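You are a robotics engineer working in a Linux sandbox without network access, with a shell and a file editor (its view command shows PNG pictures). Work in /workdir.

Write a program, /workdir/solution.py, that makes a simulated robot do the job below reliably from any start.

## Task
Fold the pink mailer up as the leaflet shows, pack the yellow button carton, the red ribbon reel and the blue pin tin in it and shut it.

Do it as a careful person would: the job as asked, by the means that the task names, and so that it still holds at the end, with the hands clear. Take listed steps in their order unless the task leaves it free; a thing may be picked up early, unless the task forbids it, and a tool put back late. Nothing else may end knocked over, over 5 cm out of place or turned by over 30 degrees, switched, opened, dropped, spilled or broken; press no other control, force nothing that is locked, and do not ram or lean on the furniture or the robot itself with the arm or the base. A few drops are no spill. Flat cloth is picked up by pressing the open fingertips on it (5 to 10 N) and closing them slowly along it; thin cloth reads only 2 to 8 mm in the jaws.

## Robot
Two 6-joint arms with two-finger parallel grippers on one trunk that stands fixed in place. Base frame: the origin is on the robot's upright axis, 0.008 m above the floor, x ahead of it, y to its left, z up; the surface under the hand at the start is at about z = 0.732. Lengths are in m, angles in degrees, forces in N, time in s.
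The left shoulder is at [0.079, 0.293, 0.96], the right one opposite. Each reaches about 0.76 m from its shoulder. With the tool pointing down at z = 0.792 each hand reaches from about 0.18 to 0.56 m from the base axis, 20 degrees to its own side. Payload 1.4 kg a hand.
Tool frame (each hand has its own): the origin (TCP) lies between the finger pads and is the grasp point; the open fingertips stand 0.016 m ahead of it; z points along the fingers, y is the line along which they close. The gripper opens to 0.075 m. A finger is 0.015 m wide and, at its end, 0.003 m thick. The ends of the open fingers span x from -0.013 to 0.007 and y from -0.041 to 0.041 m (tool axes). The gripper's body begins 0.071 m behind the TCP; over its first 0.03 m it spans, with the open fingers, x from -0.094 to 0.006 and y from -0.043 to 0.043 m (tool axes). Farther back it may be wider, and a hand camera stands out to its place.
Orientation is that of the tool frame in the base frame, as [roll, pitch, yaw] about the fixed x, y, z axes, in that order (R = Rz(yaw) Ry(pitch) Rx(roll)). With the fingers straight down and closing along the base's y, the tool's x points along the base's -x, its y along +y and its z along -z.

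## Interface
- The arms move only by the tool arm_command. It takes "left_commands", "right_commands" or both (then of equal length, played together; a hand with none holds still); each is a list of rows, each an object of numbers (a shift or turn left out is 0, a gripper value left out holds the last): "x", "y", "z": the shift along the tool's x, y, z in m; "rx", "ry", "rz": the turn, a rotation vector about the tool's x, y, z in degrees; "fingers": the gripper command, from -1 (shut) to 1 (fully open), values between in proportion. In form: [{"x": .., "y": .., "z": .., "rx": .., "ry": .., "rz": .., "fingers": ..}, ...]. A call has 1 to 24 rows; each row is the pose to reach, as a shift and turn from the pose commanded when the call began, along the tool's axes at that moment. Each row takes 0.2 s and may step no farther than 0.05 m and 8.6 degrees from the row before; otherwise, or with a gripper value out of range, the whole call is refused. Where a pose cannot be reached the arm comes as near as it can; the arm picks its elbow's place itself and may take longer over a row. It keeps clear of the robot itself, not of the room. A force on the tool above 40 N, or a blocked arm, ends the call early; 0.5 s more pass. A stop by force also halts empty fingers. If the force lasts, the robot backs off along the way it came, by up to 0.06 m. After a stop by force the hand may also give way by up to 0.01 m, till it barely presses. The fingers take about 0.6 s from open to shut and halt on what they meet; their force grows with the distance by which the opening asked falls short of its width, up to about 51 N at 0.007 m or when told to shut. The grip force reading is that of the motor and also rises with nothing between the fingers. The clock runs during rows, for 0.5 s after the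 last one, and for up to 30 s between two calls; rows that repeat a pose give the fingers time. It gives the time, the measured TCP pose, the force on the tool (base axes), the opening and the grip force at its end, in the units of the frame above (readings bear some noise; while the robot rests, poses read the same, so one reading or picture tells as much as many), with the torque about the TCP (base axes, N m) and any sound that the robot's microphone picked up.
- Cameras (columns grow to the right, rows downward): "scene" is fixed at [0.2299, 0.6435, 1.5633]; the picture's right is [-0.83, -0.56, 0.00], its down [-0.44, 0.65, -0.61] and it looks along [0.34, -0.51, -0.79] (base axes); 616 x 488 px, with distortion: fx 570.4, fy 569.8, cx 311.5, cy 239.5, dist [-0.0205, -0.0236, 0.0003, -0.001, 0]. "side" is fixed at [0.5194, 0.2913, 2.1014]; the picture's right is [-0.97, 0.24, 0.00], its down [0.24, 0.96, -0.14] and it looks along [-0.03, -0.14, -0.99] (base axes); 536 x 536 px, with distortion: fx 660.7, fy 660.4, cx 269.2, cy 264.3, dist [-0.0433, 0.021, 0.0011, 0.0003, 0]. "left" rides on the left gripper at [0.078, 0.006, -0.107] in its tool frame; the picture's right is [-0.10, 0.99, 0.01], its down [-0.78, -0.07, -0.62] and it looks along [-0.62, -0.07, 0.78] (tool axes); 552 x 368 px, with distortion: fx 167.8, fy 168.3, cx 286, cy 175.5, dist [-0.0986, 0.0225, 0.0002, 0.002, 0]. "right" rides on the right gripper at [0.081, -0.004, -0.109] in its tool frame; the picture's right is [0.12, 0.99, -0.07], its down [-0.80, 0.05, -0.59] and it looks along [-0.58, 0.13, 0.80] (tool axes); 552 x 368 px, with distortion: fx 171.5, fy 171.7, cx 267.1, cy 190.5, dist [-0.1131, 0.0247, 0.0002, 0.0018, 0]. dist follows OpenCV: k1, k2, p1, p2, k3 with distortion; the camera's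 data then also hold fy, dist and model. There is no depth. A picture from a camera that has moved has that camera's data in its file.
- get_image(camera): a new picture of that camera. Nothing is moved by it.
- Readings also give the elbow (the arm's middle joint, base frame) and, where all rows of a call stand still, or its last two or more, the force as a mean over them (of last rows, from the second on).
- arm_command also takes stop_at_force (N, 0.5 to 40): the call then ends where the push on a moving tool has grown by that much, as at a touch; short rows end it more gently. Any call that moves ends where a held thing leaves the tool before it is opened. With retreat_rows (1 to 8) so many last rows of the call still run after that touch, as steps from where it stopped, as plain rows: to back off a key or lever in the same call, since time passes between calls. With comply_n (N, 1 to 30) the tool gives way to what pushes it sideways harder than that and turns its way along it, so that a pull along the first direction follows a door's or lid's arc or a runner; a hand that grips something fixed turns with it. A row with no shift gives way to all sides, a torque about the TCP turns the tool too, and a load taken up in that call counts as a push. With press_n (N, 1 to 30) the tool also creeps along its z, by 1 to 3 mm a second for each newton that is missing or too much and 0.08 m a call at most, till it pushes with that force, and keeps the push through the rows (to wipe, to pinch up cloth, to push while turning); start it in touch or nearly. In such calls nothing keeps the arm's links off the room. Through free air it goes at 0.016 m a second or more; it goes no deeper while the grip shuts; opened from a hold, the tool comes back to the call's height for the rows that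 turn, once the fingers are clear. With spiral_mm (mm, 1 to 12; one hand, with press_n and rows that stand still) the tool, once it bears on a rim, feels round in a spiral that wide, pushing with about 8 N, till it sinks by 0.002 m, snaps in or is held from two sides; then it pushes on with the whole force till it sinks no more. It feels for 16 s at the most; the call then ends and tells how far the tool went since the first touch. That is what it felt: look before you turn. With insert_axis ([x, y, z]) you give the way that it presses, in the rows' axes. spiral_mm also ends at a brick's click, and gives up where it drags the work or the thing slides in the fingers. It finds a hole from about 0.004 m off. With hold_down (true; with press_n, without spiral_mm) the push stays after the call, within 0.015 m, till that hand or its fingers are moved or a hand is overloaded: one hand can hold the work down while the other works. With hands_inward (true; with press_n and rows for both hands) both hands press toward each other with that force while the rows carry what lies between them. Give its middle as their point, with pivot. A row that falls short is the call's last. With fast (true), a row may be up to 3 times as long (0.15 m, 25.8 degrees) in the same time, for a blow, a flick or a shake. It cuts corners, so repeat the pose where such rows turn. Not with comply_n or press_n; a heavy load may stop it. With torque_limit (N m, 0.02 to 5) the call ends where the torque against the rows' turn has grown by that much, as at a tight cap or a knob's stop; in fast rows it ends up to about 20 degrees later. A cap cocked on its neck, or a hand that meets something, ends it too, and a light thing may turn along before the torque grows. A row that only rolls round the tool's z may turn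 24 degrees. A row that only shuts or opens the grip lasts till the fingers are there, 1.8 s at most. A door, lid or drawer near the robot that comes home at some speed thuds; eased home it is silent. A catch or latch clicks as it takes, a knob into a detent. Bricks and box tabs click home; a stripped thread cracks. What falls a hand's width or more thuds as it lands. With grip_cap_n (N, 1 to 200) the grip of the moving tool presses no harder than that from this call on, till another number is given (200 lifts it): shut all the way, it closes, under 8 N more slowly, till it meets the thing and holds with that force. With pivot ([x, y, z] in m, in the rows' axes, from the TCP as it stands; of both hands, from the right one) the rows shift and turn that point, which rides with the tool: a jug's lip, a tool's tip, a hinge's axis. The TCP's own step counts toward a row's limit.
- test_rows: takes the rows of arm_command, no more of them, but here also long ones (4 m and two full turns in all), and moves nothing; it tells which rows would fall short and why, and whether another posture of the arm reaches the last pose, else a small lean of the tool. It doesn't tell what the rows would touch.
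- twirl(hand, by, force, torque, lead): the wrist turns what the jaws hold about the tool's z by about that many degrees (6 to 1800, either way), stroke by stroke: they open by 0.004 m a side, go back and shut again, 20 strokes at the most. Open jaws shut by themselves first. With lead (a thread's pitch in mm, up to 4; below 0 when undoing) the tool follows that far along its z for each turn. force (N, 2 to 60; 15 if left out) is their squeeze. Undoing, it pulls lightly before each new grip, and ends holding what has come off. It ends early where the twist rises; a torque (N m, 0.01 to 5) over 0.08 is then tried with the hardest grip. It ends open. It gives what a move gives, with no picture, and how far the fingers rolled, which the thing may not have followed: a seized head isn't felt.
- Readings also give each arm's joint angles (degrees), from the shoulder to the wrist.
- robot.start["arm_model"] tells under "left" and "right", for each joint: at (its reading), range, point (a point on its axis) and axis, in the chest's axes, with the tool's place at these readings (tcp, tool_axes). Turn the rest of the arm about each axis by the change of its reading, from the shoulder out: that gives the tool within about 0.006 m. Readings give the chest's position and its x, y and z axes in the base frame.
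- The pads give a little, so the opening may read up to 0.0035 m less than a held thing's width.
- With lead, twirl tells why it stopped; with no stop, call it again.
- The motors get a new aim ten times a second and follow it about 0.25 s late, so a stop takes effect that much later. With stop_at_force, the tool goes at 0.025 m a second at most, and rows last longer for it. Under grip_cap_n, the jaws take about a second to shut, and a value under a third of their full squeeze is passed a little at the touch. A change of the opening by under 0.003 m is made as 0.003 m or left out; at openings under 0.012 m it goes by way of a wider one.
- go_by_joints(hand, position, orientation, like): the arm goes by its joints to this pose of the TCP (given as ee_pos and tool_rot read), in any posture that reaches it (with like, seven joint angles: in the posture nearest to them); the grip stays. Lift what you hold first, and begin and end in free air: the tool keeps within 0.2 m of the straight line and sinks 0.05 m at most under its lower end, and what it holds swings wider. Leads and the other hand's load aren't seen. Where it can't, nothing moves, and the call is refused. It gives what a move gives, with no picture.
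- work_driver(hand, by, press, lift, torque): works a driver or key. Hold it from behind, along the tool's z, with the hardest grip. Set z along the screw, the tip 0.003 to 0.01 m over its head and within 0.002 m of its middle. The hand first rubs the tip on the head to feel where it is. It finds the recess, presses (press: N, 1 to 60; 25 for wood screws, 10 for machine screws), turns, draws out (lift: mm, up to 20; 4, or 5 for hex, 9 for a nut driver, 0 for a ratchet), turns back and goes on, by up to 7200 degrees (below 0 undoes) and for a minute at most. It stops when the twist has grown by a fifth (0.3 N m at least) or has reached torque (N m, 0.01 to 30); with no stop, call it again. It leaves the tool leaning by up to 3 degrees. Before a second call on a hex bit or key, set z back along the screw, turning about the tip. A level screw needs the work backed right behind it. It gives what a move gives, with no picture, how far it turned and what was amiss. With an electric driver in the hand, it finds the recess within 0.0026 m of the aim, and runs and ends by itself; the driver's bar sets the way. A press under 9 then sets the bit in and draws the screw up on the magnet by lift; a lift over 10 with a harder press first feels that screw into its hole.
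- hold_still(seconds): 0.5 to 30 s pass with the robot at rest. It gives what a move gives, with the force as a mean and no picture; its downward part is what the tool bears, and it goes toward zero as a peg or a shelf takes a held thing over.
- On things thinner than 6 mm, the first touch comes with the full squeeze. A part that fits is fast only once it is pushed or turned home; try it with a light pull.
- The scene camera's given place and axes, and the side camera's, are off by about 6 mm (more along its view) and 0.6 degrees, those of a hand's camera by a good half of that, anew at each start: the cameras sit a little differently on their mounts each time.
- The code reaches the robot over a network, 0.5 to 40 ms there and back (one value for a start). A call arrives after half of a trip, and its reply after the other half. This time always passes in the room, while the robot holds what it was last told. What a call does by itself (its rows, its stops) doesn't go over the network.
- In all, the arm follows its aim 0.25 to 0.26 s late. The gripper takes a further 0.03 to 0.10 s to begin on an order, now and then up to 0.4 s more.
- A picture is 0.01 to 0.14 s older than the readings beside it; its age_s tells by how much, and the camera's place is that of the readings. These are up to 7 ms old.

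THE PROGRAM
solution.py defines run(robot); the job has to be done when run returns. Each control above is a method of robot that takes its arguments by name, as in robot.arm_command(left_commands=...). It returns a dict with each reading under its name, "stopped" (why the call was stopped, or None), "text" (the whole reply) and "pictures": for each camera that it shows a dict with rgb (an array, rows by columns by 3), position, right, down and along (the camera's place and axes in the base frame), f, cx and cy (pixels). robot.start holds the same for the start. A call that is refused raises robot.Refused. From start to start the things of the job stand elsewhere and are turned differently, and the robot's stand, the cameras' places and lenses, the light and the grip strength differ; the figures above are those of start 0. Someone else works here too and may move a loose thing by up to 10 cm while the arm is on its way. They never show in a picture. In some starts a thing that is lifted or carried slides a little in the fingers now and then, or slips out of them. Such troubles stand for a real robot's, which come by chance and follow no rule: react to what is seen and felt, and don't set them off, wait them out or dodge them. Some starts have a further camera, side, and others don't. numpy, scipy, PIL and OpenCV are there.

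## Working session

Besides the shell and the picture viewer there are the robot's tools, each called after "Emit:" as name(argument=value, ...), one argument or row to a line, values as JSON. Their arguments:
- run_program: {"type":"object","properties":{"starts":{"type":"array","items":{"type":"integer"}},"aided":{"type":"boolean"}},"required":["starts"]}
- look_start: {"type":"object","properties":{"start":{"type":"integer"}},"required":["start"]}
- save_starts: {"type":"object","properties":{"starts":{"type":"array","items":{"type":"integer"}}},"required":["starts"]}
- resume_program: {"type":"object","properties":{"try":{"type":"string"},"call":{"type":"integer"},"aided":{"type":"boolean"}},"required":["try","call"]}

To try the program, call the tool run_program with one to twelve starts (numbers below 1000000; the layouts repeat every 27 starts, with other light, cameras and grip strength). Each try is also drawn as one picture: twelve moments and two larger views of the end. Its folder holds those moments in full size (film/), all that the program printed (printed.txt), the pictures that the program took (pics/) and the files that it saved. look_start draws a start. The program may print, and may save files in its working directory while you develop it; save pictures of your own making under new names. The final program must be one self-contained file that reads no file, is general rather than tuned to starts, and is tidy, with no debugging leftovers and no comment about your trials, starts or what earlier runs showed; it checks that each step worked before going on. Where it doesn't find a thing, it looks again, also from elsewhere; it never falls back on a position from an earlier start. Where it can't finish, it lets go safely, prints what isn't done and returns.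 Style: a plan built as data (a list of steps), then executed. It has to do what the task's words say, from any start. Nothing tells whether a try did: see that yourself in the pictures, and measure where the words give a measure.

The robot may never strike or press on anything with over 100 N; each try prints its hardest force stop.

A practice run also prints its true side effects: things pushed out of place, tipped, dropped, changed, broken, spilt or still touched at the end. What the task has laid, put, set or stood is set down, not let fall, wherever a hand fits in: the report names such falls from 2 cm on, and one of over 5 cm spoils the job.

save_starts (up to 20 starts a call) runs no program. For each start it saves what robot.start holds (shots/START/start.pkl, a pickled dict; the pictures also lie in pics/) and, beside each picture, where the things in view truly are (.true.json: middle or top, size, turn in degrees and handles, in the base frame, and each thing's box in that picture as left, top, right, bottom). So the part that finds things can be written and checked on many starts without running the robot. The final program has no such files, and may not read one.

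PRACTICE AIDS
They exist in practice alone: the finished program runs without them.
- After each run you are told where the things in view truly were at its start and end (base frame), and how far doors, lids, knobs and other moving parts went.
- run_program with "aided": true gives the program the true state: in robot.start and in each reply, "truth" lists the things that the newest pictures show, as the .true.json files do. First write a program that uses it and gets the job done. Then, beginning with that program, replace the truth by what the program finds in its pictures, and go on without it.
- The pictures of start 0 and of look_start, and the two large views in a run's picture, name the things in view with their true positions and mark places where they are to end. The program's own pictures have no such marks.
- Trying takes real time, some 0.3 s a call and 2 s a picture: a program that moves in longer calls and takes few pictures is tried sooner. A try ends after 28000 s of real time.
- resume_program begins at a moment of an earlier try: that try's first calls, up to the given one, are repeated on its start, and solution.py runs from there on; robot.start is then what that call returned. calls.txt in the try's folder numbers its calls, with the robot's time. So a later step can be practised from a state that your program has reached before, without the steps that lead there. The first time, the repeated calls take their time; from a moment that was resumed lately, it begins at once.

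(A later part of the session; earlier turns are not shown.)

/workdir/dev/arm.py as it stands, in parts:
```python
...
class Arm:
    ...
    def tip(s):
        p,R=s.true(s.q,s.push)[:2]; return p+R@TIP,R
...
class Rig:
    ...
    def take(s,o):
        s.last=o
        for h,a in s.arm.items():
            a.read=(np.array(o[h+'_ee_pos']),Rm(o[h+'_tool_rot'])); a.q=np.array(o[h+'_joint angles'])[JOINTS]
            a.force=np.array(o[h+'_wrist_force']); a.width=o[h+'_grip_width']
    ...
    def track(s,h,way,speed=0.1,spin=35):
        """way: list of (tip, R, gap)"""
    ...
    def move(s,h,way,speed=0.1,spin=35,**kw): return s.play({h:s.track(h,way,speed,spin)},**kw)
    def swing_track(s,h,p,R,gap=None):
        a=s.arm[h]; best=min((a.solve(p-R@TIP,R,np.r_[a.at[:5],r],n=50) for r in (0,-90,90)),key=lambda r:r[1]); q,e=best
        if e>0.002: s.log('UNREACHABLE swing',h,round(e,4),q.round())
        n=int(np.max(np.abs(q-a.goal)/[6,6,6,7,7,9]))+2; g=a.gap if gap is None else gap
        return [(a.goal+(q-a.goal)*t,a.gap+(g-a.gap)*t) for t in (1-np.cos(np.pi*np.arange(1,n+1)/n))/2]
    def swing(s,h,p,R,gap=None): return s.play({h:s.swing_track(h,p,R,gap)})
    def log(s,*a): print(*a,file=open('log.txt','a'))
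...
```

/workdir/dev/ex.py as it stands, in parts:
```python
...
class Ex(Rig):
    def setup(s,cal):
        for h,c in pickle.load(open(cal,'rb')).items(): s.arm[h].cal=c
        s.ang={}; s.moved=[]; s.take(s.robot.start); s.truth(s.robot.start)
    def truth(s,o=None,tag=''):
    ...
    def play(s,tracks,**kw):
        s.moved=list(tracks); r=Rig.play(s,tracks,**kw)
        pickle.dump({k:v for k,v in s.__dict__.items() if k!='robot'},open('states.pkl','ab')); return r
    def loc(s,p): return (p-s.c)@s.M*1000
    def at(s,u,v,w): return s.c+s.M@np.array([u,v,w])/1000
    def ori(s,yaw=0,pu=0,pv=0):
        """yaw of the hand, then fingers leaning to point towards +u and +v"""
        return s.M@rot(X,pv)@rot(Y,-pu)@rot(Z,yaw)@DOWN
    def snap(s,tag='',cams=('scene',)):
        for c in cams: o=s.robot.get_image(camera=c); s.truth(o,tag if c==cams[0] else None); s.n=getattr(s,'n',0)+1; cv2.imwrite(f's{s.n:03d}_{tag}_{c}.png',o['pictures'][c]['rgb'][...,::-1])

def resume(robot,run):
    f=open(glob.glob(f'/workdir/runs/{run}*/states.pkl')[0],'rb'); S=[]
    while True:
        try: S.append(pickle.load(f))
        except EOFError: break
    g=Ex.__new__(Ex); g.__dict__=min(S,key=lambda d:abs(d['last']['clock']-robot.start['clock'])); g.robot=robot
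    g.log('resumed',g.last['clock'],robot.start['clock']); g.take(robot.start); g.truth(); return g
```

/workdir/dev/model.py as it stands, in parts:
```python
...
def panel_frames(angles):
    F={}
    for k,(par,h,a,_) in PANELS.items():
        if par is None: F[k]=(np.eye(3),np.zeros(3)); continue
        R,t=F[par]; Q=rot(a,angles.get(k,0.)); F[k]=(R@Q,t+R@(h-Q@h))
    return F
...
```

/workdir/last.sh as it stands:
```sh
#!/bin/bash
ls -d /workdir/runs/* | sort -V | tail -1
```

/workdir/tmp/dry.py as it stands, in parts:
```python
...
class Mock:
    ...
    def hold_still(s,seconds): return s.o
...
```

View /workdir/tmp/a.png

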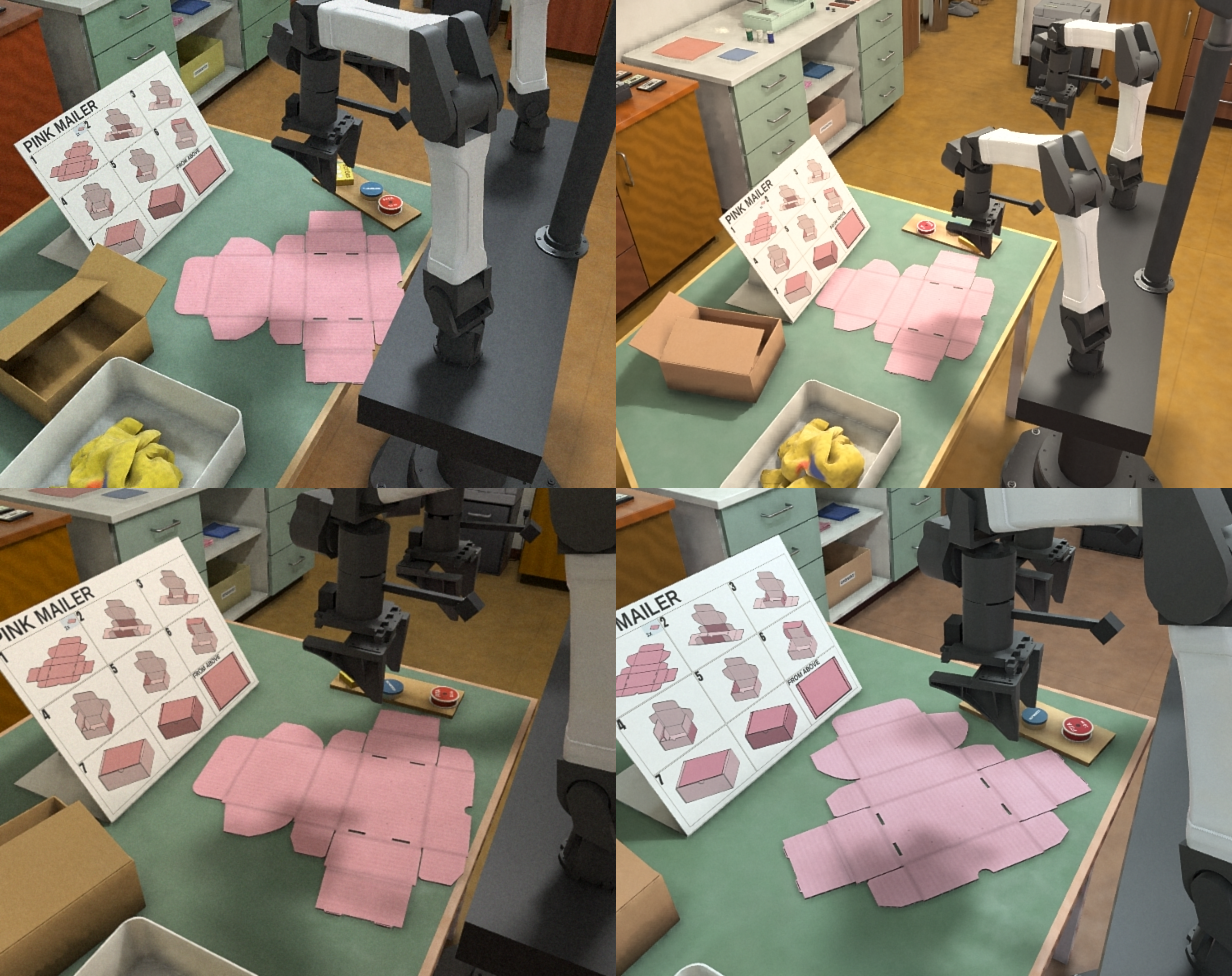

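```bash
cd /workdir && cat >> dev/ex.py <<'EOF'

def both(g,way,speed=0.05,hands=('left','right'),swing=False):
    """way: list of (u,v,w,yaw,pu,lean,gap) for the left hand, mirrored for the right; the point is the outer finger's tip"""
    tr={}
    for h in hands:
        s=1 if h=='left' else -1; W=[]
        for u,v,w,yaw,pu,lean,gap in way:
            R=g.ori(s*yaw,pu,-s*lean); W.append((g.at(u,s*v,w)-s*R[:,1]*gap/2,R,gap))
        tr[h]=g.swing_track(h,*W[0]) if swing else g.track(h,W,speed)
    return g.play(tr)
EOF
cat > solution.py <<'EOF'
import sys; sys.path[:0]=['/workdir/dev']
from ex import *
def run(robot):
    g=Ex(robot); g.setup('/workdir/tmp/cal7.pkl'); at,ori=g.at,g.ori
    P=lambda v,w,lean=25,u=85:(u,v,w,0,10,lean,0)
    arc=lambda r,t,lean=25:P(90+r*np.cos(np.radians(t))+4*np.sin(np.radians(t)),r*np.sin(np.radians(t))-3*np.cos(np.radians(t)),lean)
    both(g,[P(155,50)],swing=True)
    both(g,[P(152,5),P(152,-4)]); g.truth(tag='down')
    both(g,[P(132,-4)],.03); g.truth(tag='in')
    for v,w in((134,4),(133,10),(131,16),(127,22)):
        both(g,[P(v,w)],.03); g.truth(tag=f'{v} {w}')
    g.snap('a',('scene','left'))
    both(g,[P(160,22)]); g.truth(tag='rel')
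    both(g,[P(152,0,40)]); both(g,[P(135,0,40)],.03); g.truth(tag='in')
    both(g,[arc(40,t,40) for t in(20,30,40,50,60)]); g.truth(tag='60')
    both(g,[arc(45,10,40)]); g.truth(tag='rel')
    both(g,[arc(40,t,40) for t in range(20,91,10)]); g.truth(tag='90'); g.snap('b',('scene','left'))
    both(g,[arc(45,20,40)]); g.truth(tag='rel')
    both(g,[arc(42,t,40) for t in range(30,121,10)]); g.truth(tag='120')
    both(g,[arc(45,t,40) for t in(90,60,30)]); g.truth(tag='rel')
    both(g,[arc(42,t,40) for t in range(30,141,10)]); g.truth(tag='140')
    both(g,[arc(45,t,40) for t in(120,90,60,30)],hands=['right']); g.truth(tag='rel')
    both(g,[arc(42,t,40) for t in range(140,181,10)],hands=['left']); g.truth(tag='180')
    both(g,[arc(45,t,40) for t in(150,120,90,60,30)],hands=['left']); g.truth(tag='rel')
    g.snap('c',('scene','left'))
EOF
```

```text
(no output)
```

Emit:
run_program(
  starts=[7],
  aided=true,
)

```text
start 7: the program ran to its end; ended at 36 s after 26 calls; force stops 0; side effects: none; picture: runs/019_start7/film.png
truly, at the start (base frame, m): pink mailer middle [0.348, 0.094, 0.741], turned -79.0 degrees; yellow button carton middle [0.457, -0.227, 0.757], turned 136.0 degrees; pink mailer inside top [0.352, 0.095, 0.742], turned -79.0 degrees; red ribbon reel middle [0.307, -0.225, 0.758], turned 7.0 degrees; blue pin tin middle [0.376, -0.238, 0.756], turned 52.0 degrees; pink mailer front wall middle [0.259, 0.077, 0.741], turned to 0.0 degrees (shut 90.0, open 0.0); pink mailer right front ear middle [0.283, -0.037, 0.741], turned to -0.0 degrees (shut 90.0, open 0.0); notions board middle [0.373, -0.232, 0.744], turned -87.0 degrees; pink mailer right outer wall middle [0.372, -0.028, 0.741], turned to -0.0 degrees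 (shut 90.0, open 0.0); pink mailer right wall top middle [0.379, -0.063, 0.741], turned to 0.0 degrees (shut 90.0, open 0.0); pink mailer right inner wall middle [0.385, -0.096, 0.741], turned to 0.0 degrees (shut 90.0, open 0.0); pink mailer left front ear middle [0.237, 0.191, 0.741], turned to -0.0 degrees (shut 90.0, open 0.0); pink mailer back wall middle [0.437, 0.112, 0.741], turned to -0.0 degrees (shut 90.0, open 0.0); pink mailer left outer wall middle [0.323, 0.217, 0.741], turned to -0.0 degrees (shut 90.0, open 0.0); pink mailer right back ear middle [0.458, -0.002, 0.741], turned to 0.0 degrees (shut 90.0, open 0.0); pink mailer left wall top middle [0.316, 0.251, 0.741], turned to 0.0 degrees (shut 90.0, open 0.0)
truly, at the end (base frame, m): pink mailer middle [0.344, 0.103, 0.741], turned -78.0 degrees; yellow button carton middle [0.457, -0.227, 0.757], turned 136.0 degrees; pink mailer inside top [0.348, 0.103, 0.743], turned -78.0 degrees; red ribbon reel middle [0.307, -0.225, 0.758], turned 7.0 degrees; blue pin tin middle [0.376, -0.238, 0.756], turned 52.0 degrees; pink mailer right back ear middle [0.456, 0.008, 0.741], turned to 0.0 degrees (shut 90.0, open 0.0); pink mailer left back ear middle [0.407, 0.235, 0.741], turned to 0.0 degrees (shut 90.0, open 0.0); pink mailer left wall top middle [0.31, 0.259, 0.741], turned to 0.0 degrees (shut 90.0, open 0.0); pink mailer right wall top middle [0.379, -0.054, 0.741], turned to 0.0 degrees (shut 90.0, open 0.0); pink mailer right outer wall middle [0.371, -0.02, 0.741], turned to 0.0 degrees (shut 90.0, open 0.0); pink mailer left outer wall middle [0.318, 0.225, 0.741], turned to 0.0 degrees (shut 90.0, open 0.0); pink mailer left inner wall middle [0.303, 0.292, 0.741], turned to 0.0 degrees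 (shut 90.0, open 0.0); pink mailer right inner wall middle [0.386, -0.087, 0.741], turned to 0.0 degrees (shut 90.0, open 0.0); pink mailer right lid wing middle [0.543, 0.038, 0.741], turned to 0.0 degrees (shut 90.0, open 0.0); pink mailer left lid wing middle [0.498, 0.244, 0.741], turned to 0.0 degrees (shut 90.0, open 0.0); pink mailer back wall middle [0.433, 0.122, 0.741], turned to -0.0 degrees (shut 90.0, open 0.0)
truly, parts that move: pink mailer front wall turns from 90 (shut) to 0 (open) degrees: 0 at the start, 0 to 0 on the way, 0 at the end; pink mailer right front ear turns from 90 (shut) to 0 (open) degrees: -0 at the start, -0 to -0 on the way, -0 at the end; pink mailer right outer wall turns from 90 (shut) to 0 (open) degrees: -0 at the start, -0 to -0 on the way, 0 at the end; pink mailer right wall top turns from 90 (shut) to 0 (open) degrees: 0 at the start, 0 to 0 on the way, 0 at the end; pink mailer right inner wall turns from 90 (shut) to 0 (open) degrees: 0 at the start, 0 to 0 on the way, 0 at the end; pink mailer left front ear turns from 90 (shut) to 0 (open) degrees: -0 at the start, -0 to -0 on the way, -0 at the end; pink mailer back wall turns from 90 (shut) to 0 (open) degrees: -0 at the start, -0 to -0 on the way, -0 at the end; pink mailer left outer wall turns from 90 (shut) to 0 (open) degrees: -0 at the start, -0 to -0 on the way, 0 at the end
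```

```bash
cd /workdir && cut -c1-200 $(./last.sh)/log.txt
```

```text
 @0.0 c 348,94,741 11,0  |
down @4.4 c 348,94,741 11,0  | l 83,152,-1 e-2,-0,3 F-0,2,7 r 85,-151,1 e0,1,5 F1,-3,6
in @5.7 c 347,99,741 12,0  | l 85,144,-1 e-2,18,3 F-3,11,16 r 85,-144,1 e3,-6,5 F-5,-3,3
134 4 @6.7 c 346,100,741 12,0  | l 84,142,-1 e-2,10,-5 F3,-0,-2 r 88,-140,4 e3,-5,0 F-5,-2,2
133 10 @7.6 c 346,100,741 12,0  | l 80,142,2 e-5,9,-8 F2,-0,-2 r 86,-135,5 e1,-2,-5 F1,0,-1
131 16 @8.5 c 346,100,741 12,0  | l 80,136,8 e-5,5,-8 F-1,0,-2 r 83,-134,5 e-2,-3,-11 F1,-1,-2
127 22 @9.4 c 346,100,741 12,0  | l 85,132,17 e0,5,-5 F0,1,-1 r 81,-129,10 e-4,-2,-12 F-0,-0,-1
a @9.4 c 346,100,741 12,0  | l 85,132,17 e0,5,-5 F0,1,-1 r 81,-129,10 e-4,-2,-12 F-0,-0,-1
rel @10.8 c 346,100,741 12,0  | l 82,162,18 e-3,2,-4 F-0,-0,-2 r 83,-160,13 e-2,-0,-9 F5,1,-1
in @13.2 c 346,99,741 12,0  | l 85,143,-1 e-0,7,-1 F2,6,2 r 83,-142,2 e-2,-8,2 F-4,-5,4
60 @14.9 c 344,103,741 12,0  | l 83,114,25 e-3,5,-9 F3,0,-3 r 84,-120,22 e-3,-3,-11 F-1,0,-2
rel @16.4 c 344,103,741 12,0  | l 87,136,5 e2,1,0 F-1,-1,2 r 84,-136,7 e-1,-1,2 F0,0,1
90 @18.5 c 344,103,741 12,0  | l 80,95,36 e-5,1,-4 F3,1,-2 r 80,-95,28 e-5,-1,-12 F-1,-0,-2
b @18.5 c 344,103,741 12,0  | l 80,95,36 e-5,1,-4 F3,1,-2 r 80,-95,28 e-5,-1,-12 F-1,-0,-2
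rel @20.1 c 344,103,741 12,0  | l 84,135,13 e-1,1,0 F-3,-1,1 r 86,-135,16 e1,-1,3 F0,0,2
120 @22.6 c 344,103,741 12,0  | l 81,73,37 e-4,0,-0 F0,0,1 r 83,-72,39 e-2,0,1 F-5,-1,0
rel @25.1 c 344,103,741 12,0  | l 85,131,20 e0,1,0 F-3,-1,2 r 85,-132,22 e-1,-1,2 F1,1,2
140 @28.0 c 344,103,741 12,0  | l 79,61,27 e-6,0,-2 F-1,0,2 r 84,-60,31 e-1,0,1 F-4,-2,1
rel @30.8 c 344,103,741 12,0  | r 86,-132,23 e1,-1,3 F-0,0,1
180 @32.3 c 344,103,741 12,0  | l 79,49,2 e-6,1,-1 F-2,1,3
rel @35.8 c 344,103,741 12,0  | l 85,132,20 e-0,1,0 F-2,-0,2
c @35.8 c 344,103,741 12,0  | l 85,132,20 e-0,1,0 F-2,-0,2
```

```bash
cd /workdir && tail -8 runs/012_start7/solution.py; cat > solution.py <<'EOF'
import sys; sys.path[:0]=['/workdir/dev']
from ex import *
def run(robot):
    g=Ex(robot); g.setup('/workdir/tmp/cal7.pkl'); at,ori=g.at,g.ori
    L=ori(0,0,-8)
    g.swing('left',at(0,240,50),L,0)
    R=ori(0,0,15)
    g.swing('right',at(0,-40,40),R,0)
    g.move('right',[(at(0,-40,10),R,None),(at(0,-40,-8),R,None)],0.05); g.truth(tag='hold')
    g.move('right',[(at(0,-80,-8),R,None)],0.03); g.truth(tag='dragged')
    g.move('right',[(g.arm['right'].tip()[0]+[0,0,.04],R,None)],0.05)
    R=ori(90,0,30)
    g.swing('right',at(0,-60,60),R,0.075)
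    g.move('right',[(at(0,-60,10),R,None),(at(0,-60,-22),R,None)],0.05); g.truth(tag='hold')
    def end():
        g.truth(tag=None); R,t=panel_frames(g.ang)['innerL']; return (1000*(R@[0,.2227,0]+t))[1:]
    def lift(yaw,gap,lean,d,press):
        L=ori(yaw,0,-lean); off=-L[:,1]*gap/2; f=lambda:g.loc(g.arm['left'].tip()[0]-off)[1:]
        g.move('left',[(at(0,232,12)+off,L,gap),(at(0,230,-press)+off,L,gap),(at(0,222-d,-press)+off,L,gap)],0.05)
        v0=f()-end()
        for z in (5,10,14,18):
            g.move('left',[(at(0,222-d,z)+off,L,gap)],.03)
            if f()[1]>7: break
        e=end(); g.move('left',[(at(0,234,z)+off,L,gap)],.05)
        return ('%s %3.0f,%2.0f>%3.0f,%4.1f'%('OK' if e[1]>4 else '--',*v0,*(f()-e)))
    for name,yaw,gap in(('inner',0,.04),('outer',0,0),('xedge',90,0)):
        g.swing('left',at(0,240,50),ori(yaw,0,-5),gap)
        for lean in (5,15,25,35,50):
            g.swing('left',at(0,240,30),ori(yaw,0,-lean),gap)
            g.log(name,lean,' | '.join(lift(yaw,gap,lean,d,p) for p in(4,14) for d in(7,14,24)))
        g.truth(tag='after')
EOF
```

```text
    for v,z in [(160,60),(135,45)]:
        g.move('left',[(at(0,v,z),L,0)],0.04); g.truth(tag=f'{v} {z}')
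    if g.ang['outerL']<15: return
    L=ori(0,0,-30)
    for v in (120,150,110,97,110,125,150,97,75,97,125,150):
        g.move('left',[(at(0,v,40),L,0)],0.05); g.truth(tag=f'v {v}')
    g.snap('end',('scene','right'))
    for i in range(2): g.take(robot.hold_still(seconds=15)); g.truth(tag='wait')
```

Emit:
run_program(
  starts=[7],
  aided=true,
)

```text
start 7: the program ran to its end; ended at 637 s after 436 calls; force stops 42, the hardest at 55 N; side effects: ml board on the floor; ml ribbon on the floor; ml pins on the floor; ml buttons on the floor; ml board was pushed out of place; notions mailer left inner is still touched; picture: runs/020_start7/film.png
truly, at the start (base frame, m): pink mailer middle [0.348, 0.094, 0.741], turned -79.0 degrees; yellow button carton middle [0.457, -0.227, 0.757], turned 136.0 degrees; pink mailer inside top [0.352, 0.095, 0.742], turned -79.0 degrees; red ribbon reel middle [0.307, -0.225, 0.758], turned 7.0 degrees; blue pin tin middle [0.376, -0.238, 0.756], turned 52.0 degrees; pink mailer front wall middle [0.259, 0.077, 0.741], turned to 0.0 degrees (shut 90.0, open 0.0); pink mailer right front ear middle [0.283, -0.037, 0.741], turned to -0.0 degrees (shut 90.0, open 0.0); notions board middle [0.373, -0.232, 0.744], turned -87.0 degrees; pink mailer right outer wall middle [0.372, -0.028, 0.741], turned to -0.0 degrees (shut 90.0, open 0.0); pink mailer right wall top middle [0.379, -0.063, 0.741], turned to 0.0 degrees (shut 90.0, open 0.0); pink mailer right inner wall middle [0.385, -0.096, 0.741], turned to 0.0 degrees (shut 90.0, open 0.0); pink mailer left front ear middle [0.237, 0.191, 0.741], turned to -0.0 degrees (shut 90.0, open 0.0); pink mailer back wall middle [0.437, 0.112, 0.741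], turned to -0.0 degrees (shut 90.0, open 0.0); pink mailer left outer wall middle [0.323, 0.217, 0.741], turned to -0.0 degrees (shut 90.0, open 0.0); pink mailer right back ear middle [0.458, -0.002, 0.741], turned to 0.0 degrees (shut 90.0, open 0.0); pink mailer left wall top middle [0.316, 0.251, 0.741], turned to 0.0 degrees (shut 90.0, open 0.0)
truly, at the end (base frame, m): pink mailer middle [0.444, -0.179, 0.741], turned -57.0 degrees; yellow button carton middle [0.356, -0.512, 0.008], turned -120.0 degrees; pink mailer inside top [0.447, -0.177, 0.743], turned -57.0 degrees; red ribbon reel middle [0.119, -0.809, 0.008], turned -91.0 degrees; blue pin tin middle [0.272, -0.326, 0.007], turned -121.0 degrees; pink mailer left inner wall middle [0.337, -0.017, 0.741], turned to 0.0 degrees (shut 90.0, open 0.0); pink mailer left wall top middle [0.356, -0.045, 0.741], turned to -0.0 degrees (shut 90.0, open 0.0); pink mailer left outer wall middle [0.375, -0.075, 0.741], turned to 0.0 degrees (shut 90.0, open 0.0); pink mailer left back ear middle [0.455, -0.033, 0.741], turned to 0.1 degrees (shut 90.0, open 0.0); pink mailer left front ear middle [0.306, -0.131, 0.741], turned to 0.0 degrees (shut 90.0, open 0.0); pink mailer left lid wing middle [0.537, 0.008, 0.741], turned to 0.0 degrees (shut 90.0, open 0.0); pink mailer back wall middle [0.52, -0.129, 0.741], turned to -0.0 degrees (shut 90.0, open 0.0); pink mailer front wall middle [0.368, -0.229, 0.741], turned to 0.0 degrees (shut 90.0, open 0.0); pink mailer lid middle [0.594, -0.081, 0.741], turned to 0.0 degrees (shut 90.0, open 0.0); pink mailer tuck flap middle [0.665, -0.034, 0.741], turned to -0.0 degrees (shut 90.0, open 0.0); pink mailer right back ear middle [0.582, -0.227, 0.741], turned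 to 0.0 degrees (shut 90.0, open 0.0)
truly, parts that move: pink mailer front wall turns from 90 (shut) to 0 (open) degrees: 0 at the start, 0 to 0 on the way, 0 at the end; pink mailer right front ear turns from 90 (shut) to 0 (open) degrees: -0 at the start, -0 to -0 on the way, 0 at the end; pink mailer right outer wall turns from 90 (shut) to 0 (open) degrees: -0 at the start, -0 to 0.1 on the way, 0 at the end; pink mailer right wall top turns from 90 (shut) to 0 (open) degrees: 0 at the start, -0.1 to 0 on the way, -0.1 at the end; pink mailer right inner wall turns from 90 (shut) to 0 (open) degrees: 0 at the start, 0 to 0 on the way, 0 at the end; pink mailer left front ear turns from 90 (shut) to 0 (open) degrees: -0 at the start, -0 to 0.1 on the way, 0 at the end; pink mailer back wall turns from 90 (shut) to 0 (open) degrees: -0 at the start, -0 to -0 on the way, -0 at the end; pink mailer left outer wall turns from 90 (shut) to 0 (open) degrees: -0 at the start, -0 to 6.3 on the way, 0 at the end
```

```bash
cd /workdir && cut -c1-200 $(./last.sh)/log.txt | uniq | head -50
```

```text
 @0.0 c 348,94,741 11,0  |
hold @6.4 c 348,94,741 11,0  | r 0,-37,1 e0,3,9 F2,-2,5
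dragged @8.3 c 351,74,741 13,0  | r 1,-43,1 e2,17,9 F4,4,3
hold @15.1 c 350,72,741 13,0  | r 2,-56,2 e0,2,24 F-1,-5,16
inner 5 --   1,-3> 18, 8.2 | --  -2,-3> 19, 4.5 | --  -5,-2> 17, 7.4 | --  11,-2> 16,10.0 | --  11,-2> 18, 6.7 | --   8,-1> 18, 6.9
inner 15 --   6,-3> 12, 7.7 | OK   5,-6> 14,-1.5 | OK  -4,-6> 13,-2.3 | OK   7,-6> 11,-2.5 | OK   5,-7> 14,-3.3 | OK   5,-7> 13,-2.9
inner 25 OK  -2,-5> 12,-2.3 | OK  -3,-5> 12,-0.3 | OK  -5,-5> 13, 2.8 | OK   7,-5> 12,-0.2 | OK   7,-6> 13, 0.4 | OK   6,-7> 14, 2.4
inner 35 OK  -3,-4> 14,-1.4 | OK  -4,-5> 15,-1.5 | OK  -4,-5> 15, 2.0 | --  10,-5> 11,11.5 | OK   6,-6> 16,-1.1 | OK   7,-6> 16, 5.2
EXTRA {'stopped in row 8 (left hand)': 'the force on the tool passed its limit at 40 N (the readings are from after the stop); the commanded pose is now the measured one'}
STOPPED stopped in row 8 (left hand): the force on the tool passed its limit at 40 N (the readings are from after the stop); the commanded pose is now the measured one
inner 50 OK  -3,-3> 12, 2.0 | OK  -8,-9> 13,-5.1 | OK  -5,-4> 16, 7.3 | OK   4,-5> 13,-3.3 | OK  -1,-4> 13,-9.2 | --   0,-3> 12, 9.9
after @187.2 c 357,55,741 14,0  | l -5,222,27 e-5,0,-3 F1,1,-0
outer 5 --   9,-4> 19, 7.9 | --   4,-4> 18, 8.2 | OK  -2,-6> 20,-2.8 | --  13,-5> 20, 7.2 | OK  13,-6> 20,-5.2 | OK  11,-6> 19,-5.3
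outer 15 --   7,-5> 16, 6.7 | OK   7,-5> 14,-0.1 | OK   5,-5> 15,-2.6 | --   7,-5> 15, 7.3 | OK   7,-6> 15,-2.5 | OK   8,-6> 16,-1.6
outer 25 OK   5,-5> 13, 0.2 | OK   6,-5> 15, 0.0 | OK   7,-5> 16,-0.3 | --   7,-5> 15, 6.9 | OK   7,-5> 16,-0.8 | OK   6,-5> 16, 2.0
EXTRA {'stopped in row 2 (left hand)': 'the force on the tool passed its limit at 40 N (the readings are from after the stop); the commanded pose is now the measured one'}
STOPPED stopped in row 2 (left hand): the force on the tool passed its limit at 40 N (the readings are from after the stop); the commanded pose is now the measured one
EXTRA {'stopped in row 7 (left hand)': 'the force on the tool passed its limit at 41 N (the readings are from after the stop); the commanded pose is now the measured one'}
STOPPED stopped in row 7 (left hand): the force on the tool passed its limit at 41 N (the readings are from after the stop); the commanded pose is now the measured one
EXTRA {'stopped in row 7 (left hand)': 'the force on the tool passed its limit at 40 N (the readings are from after the stop); the commanded pose is now the measured one'}
STOPPED stopped in row 7 (left hand): the force on the tool passed its limit at 40 N (the readings are from after the stop); the commanded pose is now the measured one
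EXTRA {'heard': 'thud, thud'}
EXTRA {'stopped in row 5 (left hand)': 'the force on the tool passed its limit at 40 N (the readings are from after the stop); the commanded pose is now the measured one'}
STOPPED stopped in row 5 (left hand): the force on the tool passed its limit at 40 N (the readings are from after the stop); the commanded pose is now the measured one
outer 35 OK   2,-5> 15,-4.8 | --   6,-5> 18, 5.4 | --  11,-6> 11, 6.5 | --   6,-3> 12, 6.3 | --   4,-2> 14, 5.0 | --   7,-2> 16, 9.9
EXTRA {'stopped in row 7 (left hand)': 'the force on the tool passed its limit at 40 N (the readings are from after the stop); the commanded pose is now the measured one'}
STOPPED stopped in row 7 (left hand): the force on the tool passed its limit at 40 N (the readings are from after the stop); the commanded pose is now the measured one
EXTRA {'stopped in row 6 (left hand)': 'the force on the tool passed its limit at 44 N (the readings are from after the stop); the commanded pose is now the measured one'}
STOPPED stopped in row 6 (left hand): the force on the tool passed its limit at 44 N (the readings are from after the stop); the commanded pose is now the measured one
EXTRA {'stopped in row 7 (left hand)': 'the force on the tool passed its limit at 40 N (the readings are from after the stop); the commanded pose is now the measured one'}
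STOPPED stopped in row 7 (left hand): the force on the tool passed its limit at 40 N (the readings are from after the stop); the commanded pose is now the measured one
EXTRA {'left hand out of reach, approached as far as the arm can': "row 1 (row 1: the arm would meet the robot's body; short by 0.006 m and 2.0 degrees)"}
EXTRA {'left hand out of reach, approached as far as the arm can': "row 1 (row 1: the arm would meet the robot's body; short by 0.013 m and 1.0 degrees)"}
EXTRA {'left hand out of reach, approached as far as the arm can': "row 1 (row 1: the arm would meet the robot's body; short by 0.01 m and 4.0 degrees)"}
outer 50 --  -5,-1> 15, 5.3 | -- -18, 0> 16, 5.5 | --  -3,-2> 22, 3.5 | --   3,-2> 17, 3.5 | --   2,-2> 15, 9.8 | --  12,13> 12,13.0
after @356.2 c 436,-173,741 33,0  | l -2,234,13 e-2,0,8 F1,-1,-0
UNREACHABLE swing left 0.1685 [ 42.  19. 125.  32.  89. 116.]
UNREACHABLE swing left 0.1687 [ 42.  23. 127.  27.  89. 116.]
UNREACHABLE left 0.0243 [ 42.  23. 126.  27.  89. 116.]
UNREACHABLE left 0.0487 [ 43.  24. 126.  26.  89. 116.]
UNREACHABLE left 0.073 [ 43.  25. 126.  26.  89. 116.]
UNREACHABLE left 0.0972 [ 43.  25. 126.  25.  89. 116.]
UNREACHABLE left 0.1215 [ 43.  26. 126.  25.  89. 116.]
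UNREACHABLE left 0.1458 [ 43.  27. 125.  25.  89. 116.]
UNREACHABLE left 0.17 [ 43.  27. 125.  24.  89. 116.]
UNREACHABLE left 0.1702 [ 43.  29. 125.  23.  89. 116.]
UNREACHABLE left 0.1704 [ 43.  30. 125.  21.  89. 116.]
UNREACHABLE left 0.1714 [ 43.  32. 123.  22.  89. 116.]
UNREACHABLE left 0.1724 [ 44.  33. 121.  23.  89. 116.]
EXTRA {'left hand out of reach, approached as far as the arm can': 'row 8 (row 8: the arm would meet the other arm; short by 0.007 m and 0.0 degrees)'}
```

```bash
cd /workdir && python3 - <<'EOF'
import re
s=open('dev/ex.py').read()
s=s.replace("open('states.pkl','ab')); return r","open('states.pkl','ab'))\n        if (not r and 'stop_at_force' not in kw) or any('out of reach' in k for k in s.last): s.truth(tag='ABORT'); raise RuntimeError('abort')\n        return r")
open('dev/ex.py','w').write(s)
EOF
cat > solution.py <<'EOF'
import sys; sys.path[:0]=['/workdir/dev']
from ex import *
def run(robot):
    g=Ex(robot); g.setup('/workdir/tmp/cal7.pkl'); at,ori=g.at,g.ori
    P=lambda v,w,lean=25,gap=.03,u=85:(u,v,w,0,5,lean,gap)
    arc=lambda r,t,lean=25:P(90+r*np.cos(np.radians(t))+3*np.sin(np.radians(t)),r*np.sin(np.radians(t))-2*np.cos(np.radians(t)),lean,0)
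    mv=lambda way,speed=.05,**k:both(g,way,speed,hands=['left'],**k)
    mv([P(155,50)],swing=True)
    R=ori(90,0,40)
    g.swing('right',at(85,-70,60),R,0.075)
    g.move('right',[(at(85,-70,10),R,None),(at(85,-70,-22),R,None)],0.05); g.truth(tag='hold')
    for k in range(3):
        mv([P(152,12),P(150,-6),P(124,-6)]); g.truth(tag='in')
        for v,w in((124,6),(122,14),(119,22),(115,30)):
            mv([P(v,w)],.03); g.truth(tag=f'{v} {w}')
        ok=g.ang.get('bearL',0)>20
        mv([P(160,25)]); g.truth(tag='rel')
        if ok: break
    else: return
    for top in (70,90,120,150,180):
        t0=g.ang['bearL']-15
        mv([arc(44,max(t0,5),35)]); mv([arc(42,t,35) for t in np.linspace(max(t0,5),top,8)]); g.truth(tag=f'to {top}')
        if top==120: g.snap('b',('scene','right'))
        mv([arc(46,t,35) for t in np.linspace(top,max(t0,5),6)],.1); g.truth(tag='rel')
    g.take(robot.hold_still(seconds=20)); g.truth(tag='wait')
    mv([arc(42,t,35) for t in np.linspace(40,185,8)]); g.take(robot.hold_still(seconds=20)); g.truth(tag='held')
    mv([arc(46,t,35) for t in np.linspace(180,30,8)],.1); g.truth(tag='rel')
    g.snap('c',('scene','right'))
    mv([arc(70,50),arc(70,120,10),arc(42,130,0),arc(42,90,0),arc(42,60,0),arc(42,30,0)]); g.truth(tag='back')
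    mv([arc(42,60,0),arc(42,90,0),arc(42,130,0)]); g.truth(tag='rel')
EOF
```

```text
(no output)
```

Emit:
run_program(
  starts=[7],
  aided=true,
)

```text
start 7: the program ran to its end; ended at 101 s after 35 calls; force stops 0; side effects: notions mailer is still touched; notions mailer lid is still touched; picture: runs/021_start7/film.png
truly, at the start (base frame, m): pink mailer middle [0.348, 0.094, 0.741], turned -79.0 degrees; yellow button carton middle [0.457, -0.227, 0.757], turned 136.0 degrees; pink mailer inside top [0.352, 0.095, 0.742], turned -79.0 degrees; red ribbon reel middle [0.307, -0.225, 0.758], turned 7.0 degrees; blue pin tin middle [0.376, -0.238, 0.756], turned 52.0 degrees; pink mailer front wall middle [0.259, 0.077, 0.741], turned to 0.0 degrees (shut 90.0, open 0.0); pink mailer right front ear middle [0.283, -0.037, 0.741], turned to -0.0 degrees (shut 90.0, open 0.0); notions board middle [0.373, -0.232, 0.744], turned -87.0 degrees; pink mailer right outer wall middle [0.372, -0.028, 0.741], turned to -0.0 degrees (shut 90.0, open 0.0); pink mailer right wall top middle [0.379, -0.063, 0.741], turned to 0.0 degrees (shut 90.0, open 0.0); pink mailer right inner wall middle [0.385, -0.096, 0.741], turned to 0.0 degrees (shut 90.0, open 0.0); pink mailer left front ear middle [0.237, 0.191, 0.741], turned to -0.0 degrees (shut 90.0, open 0.0); pink mailer back wall middle [0.437, 0.112, 0.741], turned to -0.0 degrees (shut 90.0, open 0.0); pink mailer left outer wall middle [0.323, 0.217, 0.741], turned to -0.0 degrees (shut 90.0, open 0.0); pink mailer right back ear middle [0.458, -0.002, 0.741], turned to 0.0 degrees (shut 90.0, open 0.0); pink mailer left wall top middle [0.316, 0.251, 0.741], turned to 0.0 degrees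 (shut 90.0, open 0.0)
truly, at the end (base frame, m): pink mailer middle [0.347, 0.099, 0.741], turned -79.0 degrees; yellow button carton middle [0.457, -0.227, 0.757], turned 136.0 degrees; pink mailer inside top [0.351, 0.1, 0.743], turned -79.0 degrees; red ribbon reel middle [0.307, -0.225, 0.758], turned 7.0 degrees; blue pin tin middle [0.376, -0.238, 0.756], turned 52.0 degrees; pink mailer right back ear middle [0.458, 0.003, 0.741], turned to 0.0 degrees (shut 90.0, open 0.0); pink mailer left back ear middle [0.412, 0.231, 0.743], turned to 5.0 degrees (shut 90.0, open 0.0); pink mailer back wall middle [0.436, 0.117, 0.741], turned to -0.0 degrees (shut 90.0, open 0.0); pink mailer right lid wing middle [0.545, 0.031, 0.741], turned to 0.0 degrees (shut 90.0, open 0.0); pink mailer right outer wall middle [0.372, -0.023, 0.741], turned to 0.0 degrees (shut 90.0, open 0.0); pink mailer left outer wall middle [0.323, 0.222, 0.741], turned to 0.0 degrees (shut 90.0, open 0.0); pink mailer left lid wing middle [0.503, 0.238, 0.741], turned to 0.0 degrees (shut 90.0, open 0.0); pink mailer right wall top middle [0.379, -0.058, 0.741], turned to -0.0 degrees (shut 90.0, open 0.0); pink mailer lid middle [0.523, 0.135, 0.741], turned to 0.0 degrees (shut 90.0, open 0.0); pink mailer left wall top middle [0.316, 0.256, 0.741], turned to -0.0 degrees (shut 90.0, open 0.0); pink mailer right inner wall middle [0.386, -0.091, 0.741], turned to -0.0 degrees (shut 90.0, open 0.0)
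truly, parts that move: pink mailer front wall turns from 90 (shut) to 0 (open) degrees: 0 at the start, 0 to 0 on the way, 0 at the end; pink mailer right front ear turns from 90 (shut) to 0 (open) degrees: -0 at the start, -0 to -0 on the way, -0 at the end; pink mailer right outer wall turns from 90 (shut) to 0 (open) degrees: -0 at the start, -0 to -0 on the way, 0 at the end; pink mailer right wall top turns from 90 (shut) to 0 (open) degrees: 0 at the start, 0 to 0 on the way, -0 at the end; pink mailer right inner wall turns from 90 (shut) to 0 (open) degrees: 0 at the start, 0 to 0 on the way, -0 at the end; pink mailer left front ear turns from 90 (shut) to 0 (open) degrees: -0 at the start, -0 to -0 on the way, -0 at the end; pink mailer back wall turns from 90 (shut) to 0 (open) degrees: -0 at the start, -0 to -0 on the way, -0 at the end; pink mailer left outer wall turns from 90 (shut) to 0 (open) degrees: -0 at the start, -0 to -0 on the way, 0 at the end
```

```bash
cd /workdir && cut -c1-200 $(./last.sh)/log.txt | uniq | head -50
```

```text
 @0.0 c 348,94,741 11,0  |
hold @7.4 c 348,95,741 11,0  | r 86,-68,4 e2,3,26 F-3,-6,12
in @9.7 c 348,96,741 11,0  | l 86,133,4 e1,24,4 F-3,10,14
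124 6 @10.8 c 348,96,741 11,0  | l 85,126,5 e0,15,-8 F1,3,-2
122 14 @11.8 c 348,96,741 11,0 bearL=7 | l 86,126,11 e1,17,-9 F1,5,-2
119 22 @12.7 c 348,96,741 11,0 bearL=14 | l 86,125,18 e1,19,-11 F1,5,-2
115 30 @13.6 c 348,96,741 11,0 bearL=25 | l 86,121,27 e1,20,-9 F0,6,-1
rel @15.2 c 348,96,741 11,0 bearL=6 | l 80,147,29 e-5,1,-3 F-0,-1,1
to 70 @18.6 c 348,97,741 11,0 bearL=5 | l 83,105,37 e-1,-1,-2 F1,0,-2
rel @20.4 c 348,97,741 11,0 bearL=1 | l 83,136,3 e-2,-0,1 F-0,0,1
to 90 @23.3 c 348,97,741 11,0 bearL=5 | l 85,92,41 e-0,-1,-1 F-0,0,-1
rel @25.0 c 347,97,741 11,0  | l 82,136,2 e-4,-0,-0 F-0,-1,2
to 120 @29.3 c 348,97,741 11,0 bearL=5 | l 86,70,39 e2,-2,2 F-2,0,1
b @29.3 c 348,97,741 11,0 bearL=5 | l 86,70,39 e2,-2,2 F-2,0,1
rel @31.1 c 347,97,741 11,0  | l 83,136,1 e-3,-0,-1 F-0,-1,1
to 150 @35.3 c 347,98,741 11,0 bearL=5 | l 87,54,26 e2,-0,3 F-2,1,1
rel @38.0 c 347,98,741 11,0  | l 80,136,2 e-5,0,0 F0,0,1
to 180 @42.4 c 347,98,741 11,0 bearL=5 | l 91,46,7 e6,-2,5 F-1,2,2
rel @45.1 c 347,98,741 11,0  | l 82,136,2 e-3,0,0 F1,0,1
wait @65.6 c 347,98,741 11,0  | l 82,137,3 e-3,1,0 F1,-0,2
held @90.1 c 347,99,741 11,0 bearL=5 | l 87,45,1 e2,-2,3 F-3,1,4
rel @92.2 c 347,99,741 11,0 bearL=5 | l 80,131,21 e-5,-0,-0 F1,0,2
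c @92.2 c 347,99,741 11,0 bearL=5 | l 80,131,21 e-5,-0,-0 F1,0,2
back @98.3 c 347,99,741 11,0 bearL=5 | l 82,129,20 e-3,1,1 F-0,0,2
rel @100.7 c 347,99,741 11,0 bearL=5 | l 83,64,34 e-2,-1,1 F-3,1,1
```

```bash
cd /workdir && grep -n "13.6" runs/021_start7/calls.txt; cat > solution.py <<'EOF'
import sys; sys.path[:0]=['/workdir/dev']
from ex import *
def run(robot):
    g=resume(robot,'021'); at,ori=g.at,g.ori
    P=lambda v,w,lean=25,gap=.03,u=85:(u,v,w,0,5,lean,gap)
    arc=lambda r,t,lean=25:P(90+r*np.cos(np.radians(t))+3*np.sin(np.radians(t)),r*np.sin(np.radians(t))-2*np.cos(np.radians(t)),lean,0)
    mv=lambda way,speed=.05,**k:both(g,way,speed,hands=['left'],**k)
    for v,w in((110,36),(104,40),(96,42),(88,42)):
        mv([P(v,w)],.03); g.truth(tag=f'{v} {w}')
    mv([P(125,40,gap=.06),P(160,25,gap=.075)]); g.truth(tag='rel')
    if g.ang['bearL']<15: return
    mv([P(160,25,gap=0)])
    for top in (100,125,150,185):
        t0=g.ang['bearL']-20
        mv([arc(44,max(t0,5),35)]+[arc(42,t,35) for t in np.linspace(max(t0,5),top,8)],.08); g.truth(tag=f'to {top}')
        if top==125: g.snap('b',('scene','right'))
        mv([arc(46,t,35) for t in np.linspace(top,max(t0,5),6)],.1); g.truth(tag='rel')
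    mv([arc(42,t,35) for t in np.linspace(40,185,8)],.08); g.take(robot.hold_still(seconds=8)); g.truth(tag='held')
    mv([arc(46,t,35) for t in np.linspace(180,30,8)],.1); g.truth(tag='rel')
    g.snap('c',('scene','right'))
    mv([arc(70,50),arc(70,120,10),arc(42,130,0),arc(42,90,0),arc(42,60,0),arc(42,30,0)],.08); g.truth(tag='back')
    mv([arc(42,60,0),arc(42,90,0),arc(42,130,0)],.08); g.truth(tag='rel')
EOF
```

```text
8:8 13.6 s arm_command
```

Emit:
resume_program(
  try="021_start7",
  call=8,
  aided=true,
)

```text
start 7: the program ran to its end; ended at 57 s after 23 calls; force stops 0; side effects: notions mailer is still touched; notions mailer lid is still touched; picture: runs/022_start7/film.png
truly, at the start (base frame, m): pink mailer middle [0.348, 0.094, 0.741], turned -79.0 degrees; yellow button carton middle [0.457, -0.227, 0.757], turned 136.0 degrees; pink mailer inside top [0.352, 0.095, 0.742], turned -79.0 degrees; red ribbon reel middle [0.307, -0.225, 0.758], turned 7.0 degrees; blue pin tin middle [0.376, -0.238, 0.756], turned 52.0 degrees; pink mailer front wall middle [0.259, 0.077, 0.741], turned to 0.0 degrees (shut 90.0, open 0.0); pink mailer right front ear middle [0.283, -0.037, 0.741], turned to -0.0 degrees (shut 90.0, open 0.0); notions board middle [0.373, -0.232, 0.744], turned -87.0 degrees; pink mailer right outer wall middle [0.372, -0.028, 0.741], turned to -0.0 degrees (shut 90.0, open 0.0); pink mailer right wall top middle [0.379, -0.063, 0.741], turned to 0.0 degrees (shut 90.0, open 0.0); pink mailer right inner wall middle [0.385, -0.096, 0.741], turned to 0.0 degrees (shut 90.0, open 0.0); pink mailer left front ear middle [0.237, 0.191, 0.741], turned to -0.0 degrees (shut 90.0, open 0.0); pink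 mailer back wall middle [0.437, 0.112, 0.741], turned to -0.0 degrees (shut 90.0, open 0.0); pink mailer left outer wall middle [0.323, 0.217, 0.741], turned to -0.0 degrees (shut 90.0, open 0.0); pink mailer right back ear middle [0.458, -0.002, 0.741], turned to 0.0 degrees (shut 90.0, open 0.0); pink mailer left wall top middle [0.316, 0.251, 0.741], turned to 0.0 degrees (shut 90.0, open 0.0)
truly, at the end (base frame, m): pink mailer middle [0.348, 0.099, 0.741], turned -79.0 degrees; yellow button carton middle [0.457, -0.227, 0.757], turned 136.0 degrees; pink mailer inside top [0.352, 0.099, 0.743], turned -79.0 degrees; red ribbon reel middle [0.307, -0.225, 0.758], turned 7.0 degrees; blue pin tin middle [0.376, -0.238, 0.756], turned 52.0 degrees; pink mailer right back ear middle [0.458, 0.002, 0.741], turned to 0.0 degrees (shut 90.0, open 0.0); pink mailer left back ear middle [0.415, 0.218, 0.763], turned to 58.1 degrees (shut 90.0, open 0.0); pink mailer back wall middle [0.437, 0.116, 0.741], turned to -0.0 degrees (shut 90.0, open 0.0); pink mailer right lid wing middle [0.545, 0.031, 0.741], turned to 0.0 degrees (shut 90.0, open 0.0); pink mailer right outer wall middle [0.372, -0.024, 0.741], turned to 0.0 degrees (shut 90.0, open 0.0); pink mailer left outer wall middle [0.323, 0.221, 0.741], turned to 0.0 degrees (shut 90.0, open 0.0); pink mailer left lid wing middle [0.504, 0.237, 0.741], turned to 0.0 degrees (shut 90.0, open 0.0); pink mailer right wall top middle [0.379, -0.058, 0.741], turned to -0.0 degrees (shut 90.0, open 0.0); pink mailer lid middle [0.524, 0.134, 0.741], turned to 0.0 degrees (shut 90.0, open 0.0); pink mailer left wall top middle [0.316, 0.255, 0.741], turned to -0.0 degrees (shut 90.0, open 0.0); pink mailer right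 inner wall middle [0.386, -0.092, 0.741], turned to -0.0 degrees (shut 90.0, open 0.0)
truly, parts that move: pink mailer front wall turns from 90 (shut) to 0 (open) degrees: 0 at the start, 0 to 0 on the way, 0 at the end; pink mailer right front ear turns from 90 (shut) to 0 (open) degrees: -0 at the start, -0 to -0 on the way, -0 at the end; pink mailer right outer wall turns from 90 (shut) to 0 (open) degrees: -0 at the start, -0 to -0 on the way, 0 at the end; pink mailer right wall top turns from 90 (shut) to 0 (open) degrees: 0 at the start, 0 to 0 on the way, -0 at the end; pink mailer right inner wall turns from 90 (shut) to 0 (open) degrees: 0 at the start, 0 to 0 on the way, -0 at the end; pink mailer left front ear turns from 90 (shut) to 0 (open) degrees: -0 at the start, -0 to -0 on the way, -0 at the end; pink mailer back wall turns from 90 (shut) to 0 (open) degrees: -0 at the start, -0 to -0 on the way, -0 at the end; pink mailer left outer wall turns from 90 (shut) to 0 (open) degrees: -0 at the start, -0 to -0 on the way, 0 at the end
```

```bash
cd /workdir && cut -c1-200 $(./last.sh)/log.txt | uniq | head -50
```

```text
resumed 13.6 13.6
 @13.6 c 348,96,741 11,0 bearL=25 | l 86,121,27 e1,20,-9 F0,6,-0
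110 36 @14.5 c 348,96,741 11,0 bearL=35 | l 86,117,36 e1,20,-7 F1,5,1
104 40 @15.5 c 348,96,741 11,0 bearL=44 | l 86,111,42 e1,20,-4 F0,6,1
96 42 @16.4 c 348,96,741 11,0 bearL=56 | l 86,102,49 e1,20,1 F-0,5,5
88 42 @17.4 c 348,96,741 11,0 bearL=57 | l 86,101,50 e1,26,1 F-3,9,10
rel @19.3 c 348,96,741 11,0 bearL=26 | l 82,127,40 e-3,1,-1 F0,-0,1
to 100 @23.4 c 348,97,741 11,0 bearL=93 | l 81,88,37 e-4,4,-5 F-1,2,-1
rel @25.1 c 348,97,741 11,0 bearL=45 | l 82,136,3 e-3,0,0 F0,-0,2
to 125 @27.5 c 348,97,741 11,0 bearL=119 | l 87,70,36 e2,2,0 F-1,1,2
b @27.5 c 348,97,741 11,0 bearL=119 | l 87,70,36 e2,2,0 F-1,1,2
rel @29.2 c 348,97,741 11,0 bearL=60 | l 80,134,17 e-5,1,-1 F-0,-1,1
to 150 @31.6 c 348,97,741 11,0 bearL=144 | l 89,56,25 e4,1,2 F-2,2,2
rel @33.3 c 348,97,741 11,0 bearL=73 | l 82,129,27 e-3,2,-1 F1,-0,1
to 185 @35.8 c 348,98,741 11,0 bearL=172 | l 89,47,7 e4,0,8 F-3,4,7
rel @38.5 c 348,98,741 11,0 bearL=90 | l 83,121,35 e-2,1,-1 F0,-0,2
held @49.1 c 348,98,741 11,0 bearL=172 | l 90,46,6 e5,-1,8 F-2,4,7
rel @51.3 c 348,98,741 11,0 bearL=103 | l 81,132,21 e-4,1,-0 F0,-0,1
c @51.3 c 348,98,741 11,0 bearL=103 | l 81,132,21 e-4,1,-0 F0,-0,1
back @55.0 c 348,99,741 11,0 bearL=26 | l 84,124,20 e-1,-3,1 F-2,-1,2
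rel @57.0 c 348,99,741 11,0 bearL=58 | l 85,64,34 e-0,-1,1 F-2,2,0
```

```bash
cd /workdir && grep -n "29.2 s" runs/022_start7/calls.txt; head -12 runs/022_start7/calls.txt; cat > solution.py <<'EOF'
import sys; sys.path[:0]=['/workdir/dev']
from ex import *
def run(robot):
    g=resume(robot,'021'); at,ori=g.at,g.ori
    P=lambda v,w,lean=25,gap=.03,u=85:(u,v,w,0,5,lean,gap)
    arc=lambda r,t,lean=25:P(90+r*np.cos(np.radians(t))+3*np.sin(np.radians(t)),r*np.sin(np.radians(t))-2*np.cos(np.radians(t)),lean,0)
    mv=lambda way,speed=.05,**k:both(g,way,speed,hands=['left'],**k)
    mv([P(v,w) for v,w in((110,36),(104,40),(96,42))],.03)
    mv([P(125,40,gap=.06),P(160,25,gap=.075)]); g.truth(tag='rel')
    if g.ang['bearL']<15: return
    mv([P(160,25,gap=0),arc(44,5,35)])
    for top,hold in ((120,0),(120,0),(120,0),(120,3),(120,8),(120,25)):
        t0=g.ang['bearL']-20
        mv([arc(42,t,35) for t in np.linspace(max(t0,5),top,6)],.1)
        if hold: g.take(robot.hold_still(seconds=hold))
        g.truth(tag=f'to {top} {hold}')
        mv([arc(46,t,35) for t in np.linspace(top,30,4)],.12); g.truth(tag='rel')
    g.take(robot.hold_still(seconds=10)); g.truth(tag='later')
EOF
```

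```text
20:20 29.2 s arm_command
1 2.5 s arm_command
2 5.1 s arm_command
3 7.4 s arm_command
4 9.7 s arm_command
5 10.8 s arm_command
6 11.8 s arm_command
7 12.7 s arm_command
8 13.6 s arm_command
9 14.5 s arm_command
10 15.5 s arm_command
11 16.4 s arm_command
12 17.4 s arm_command
```

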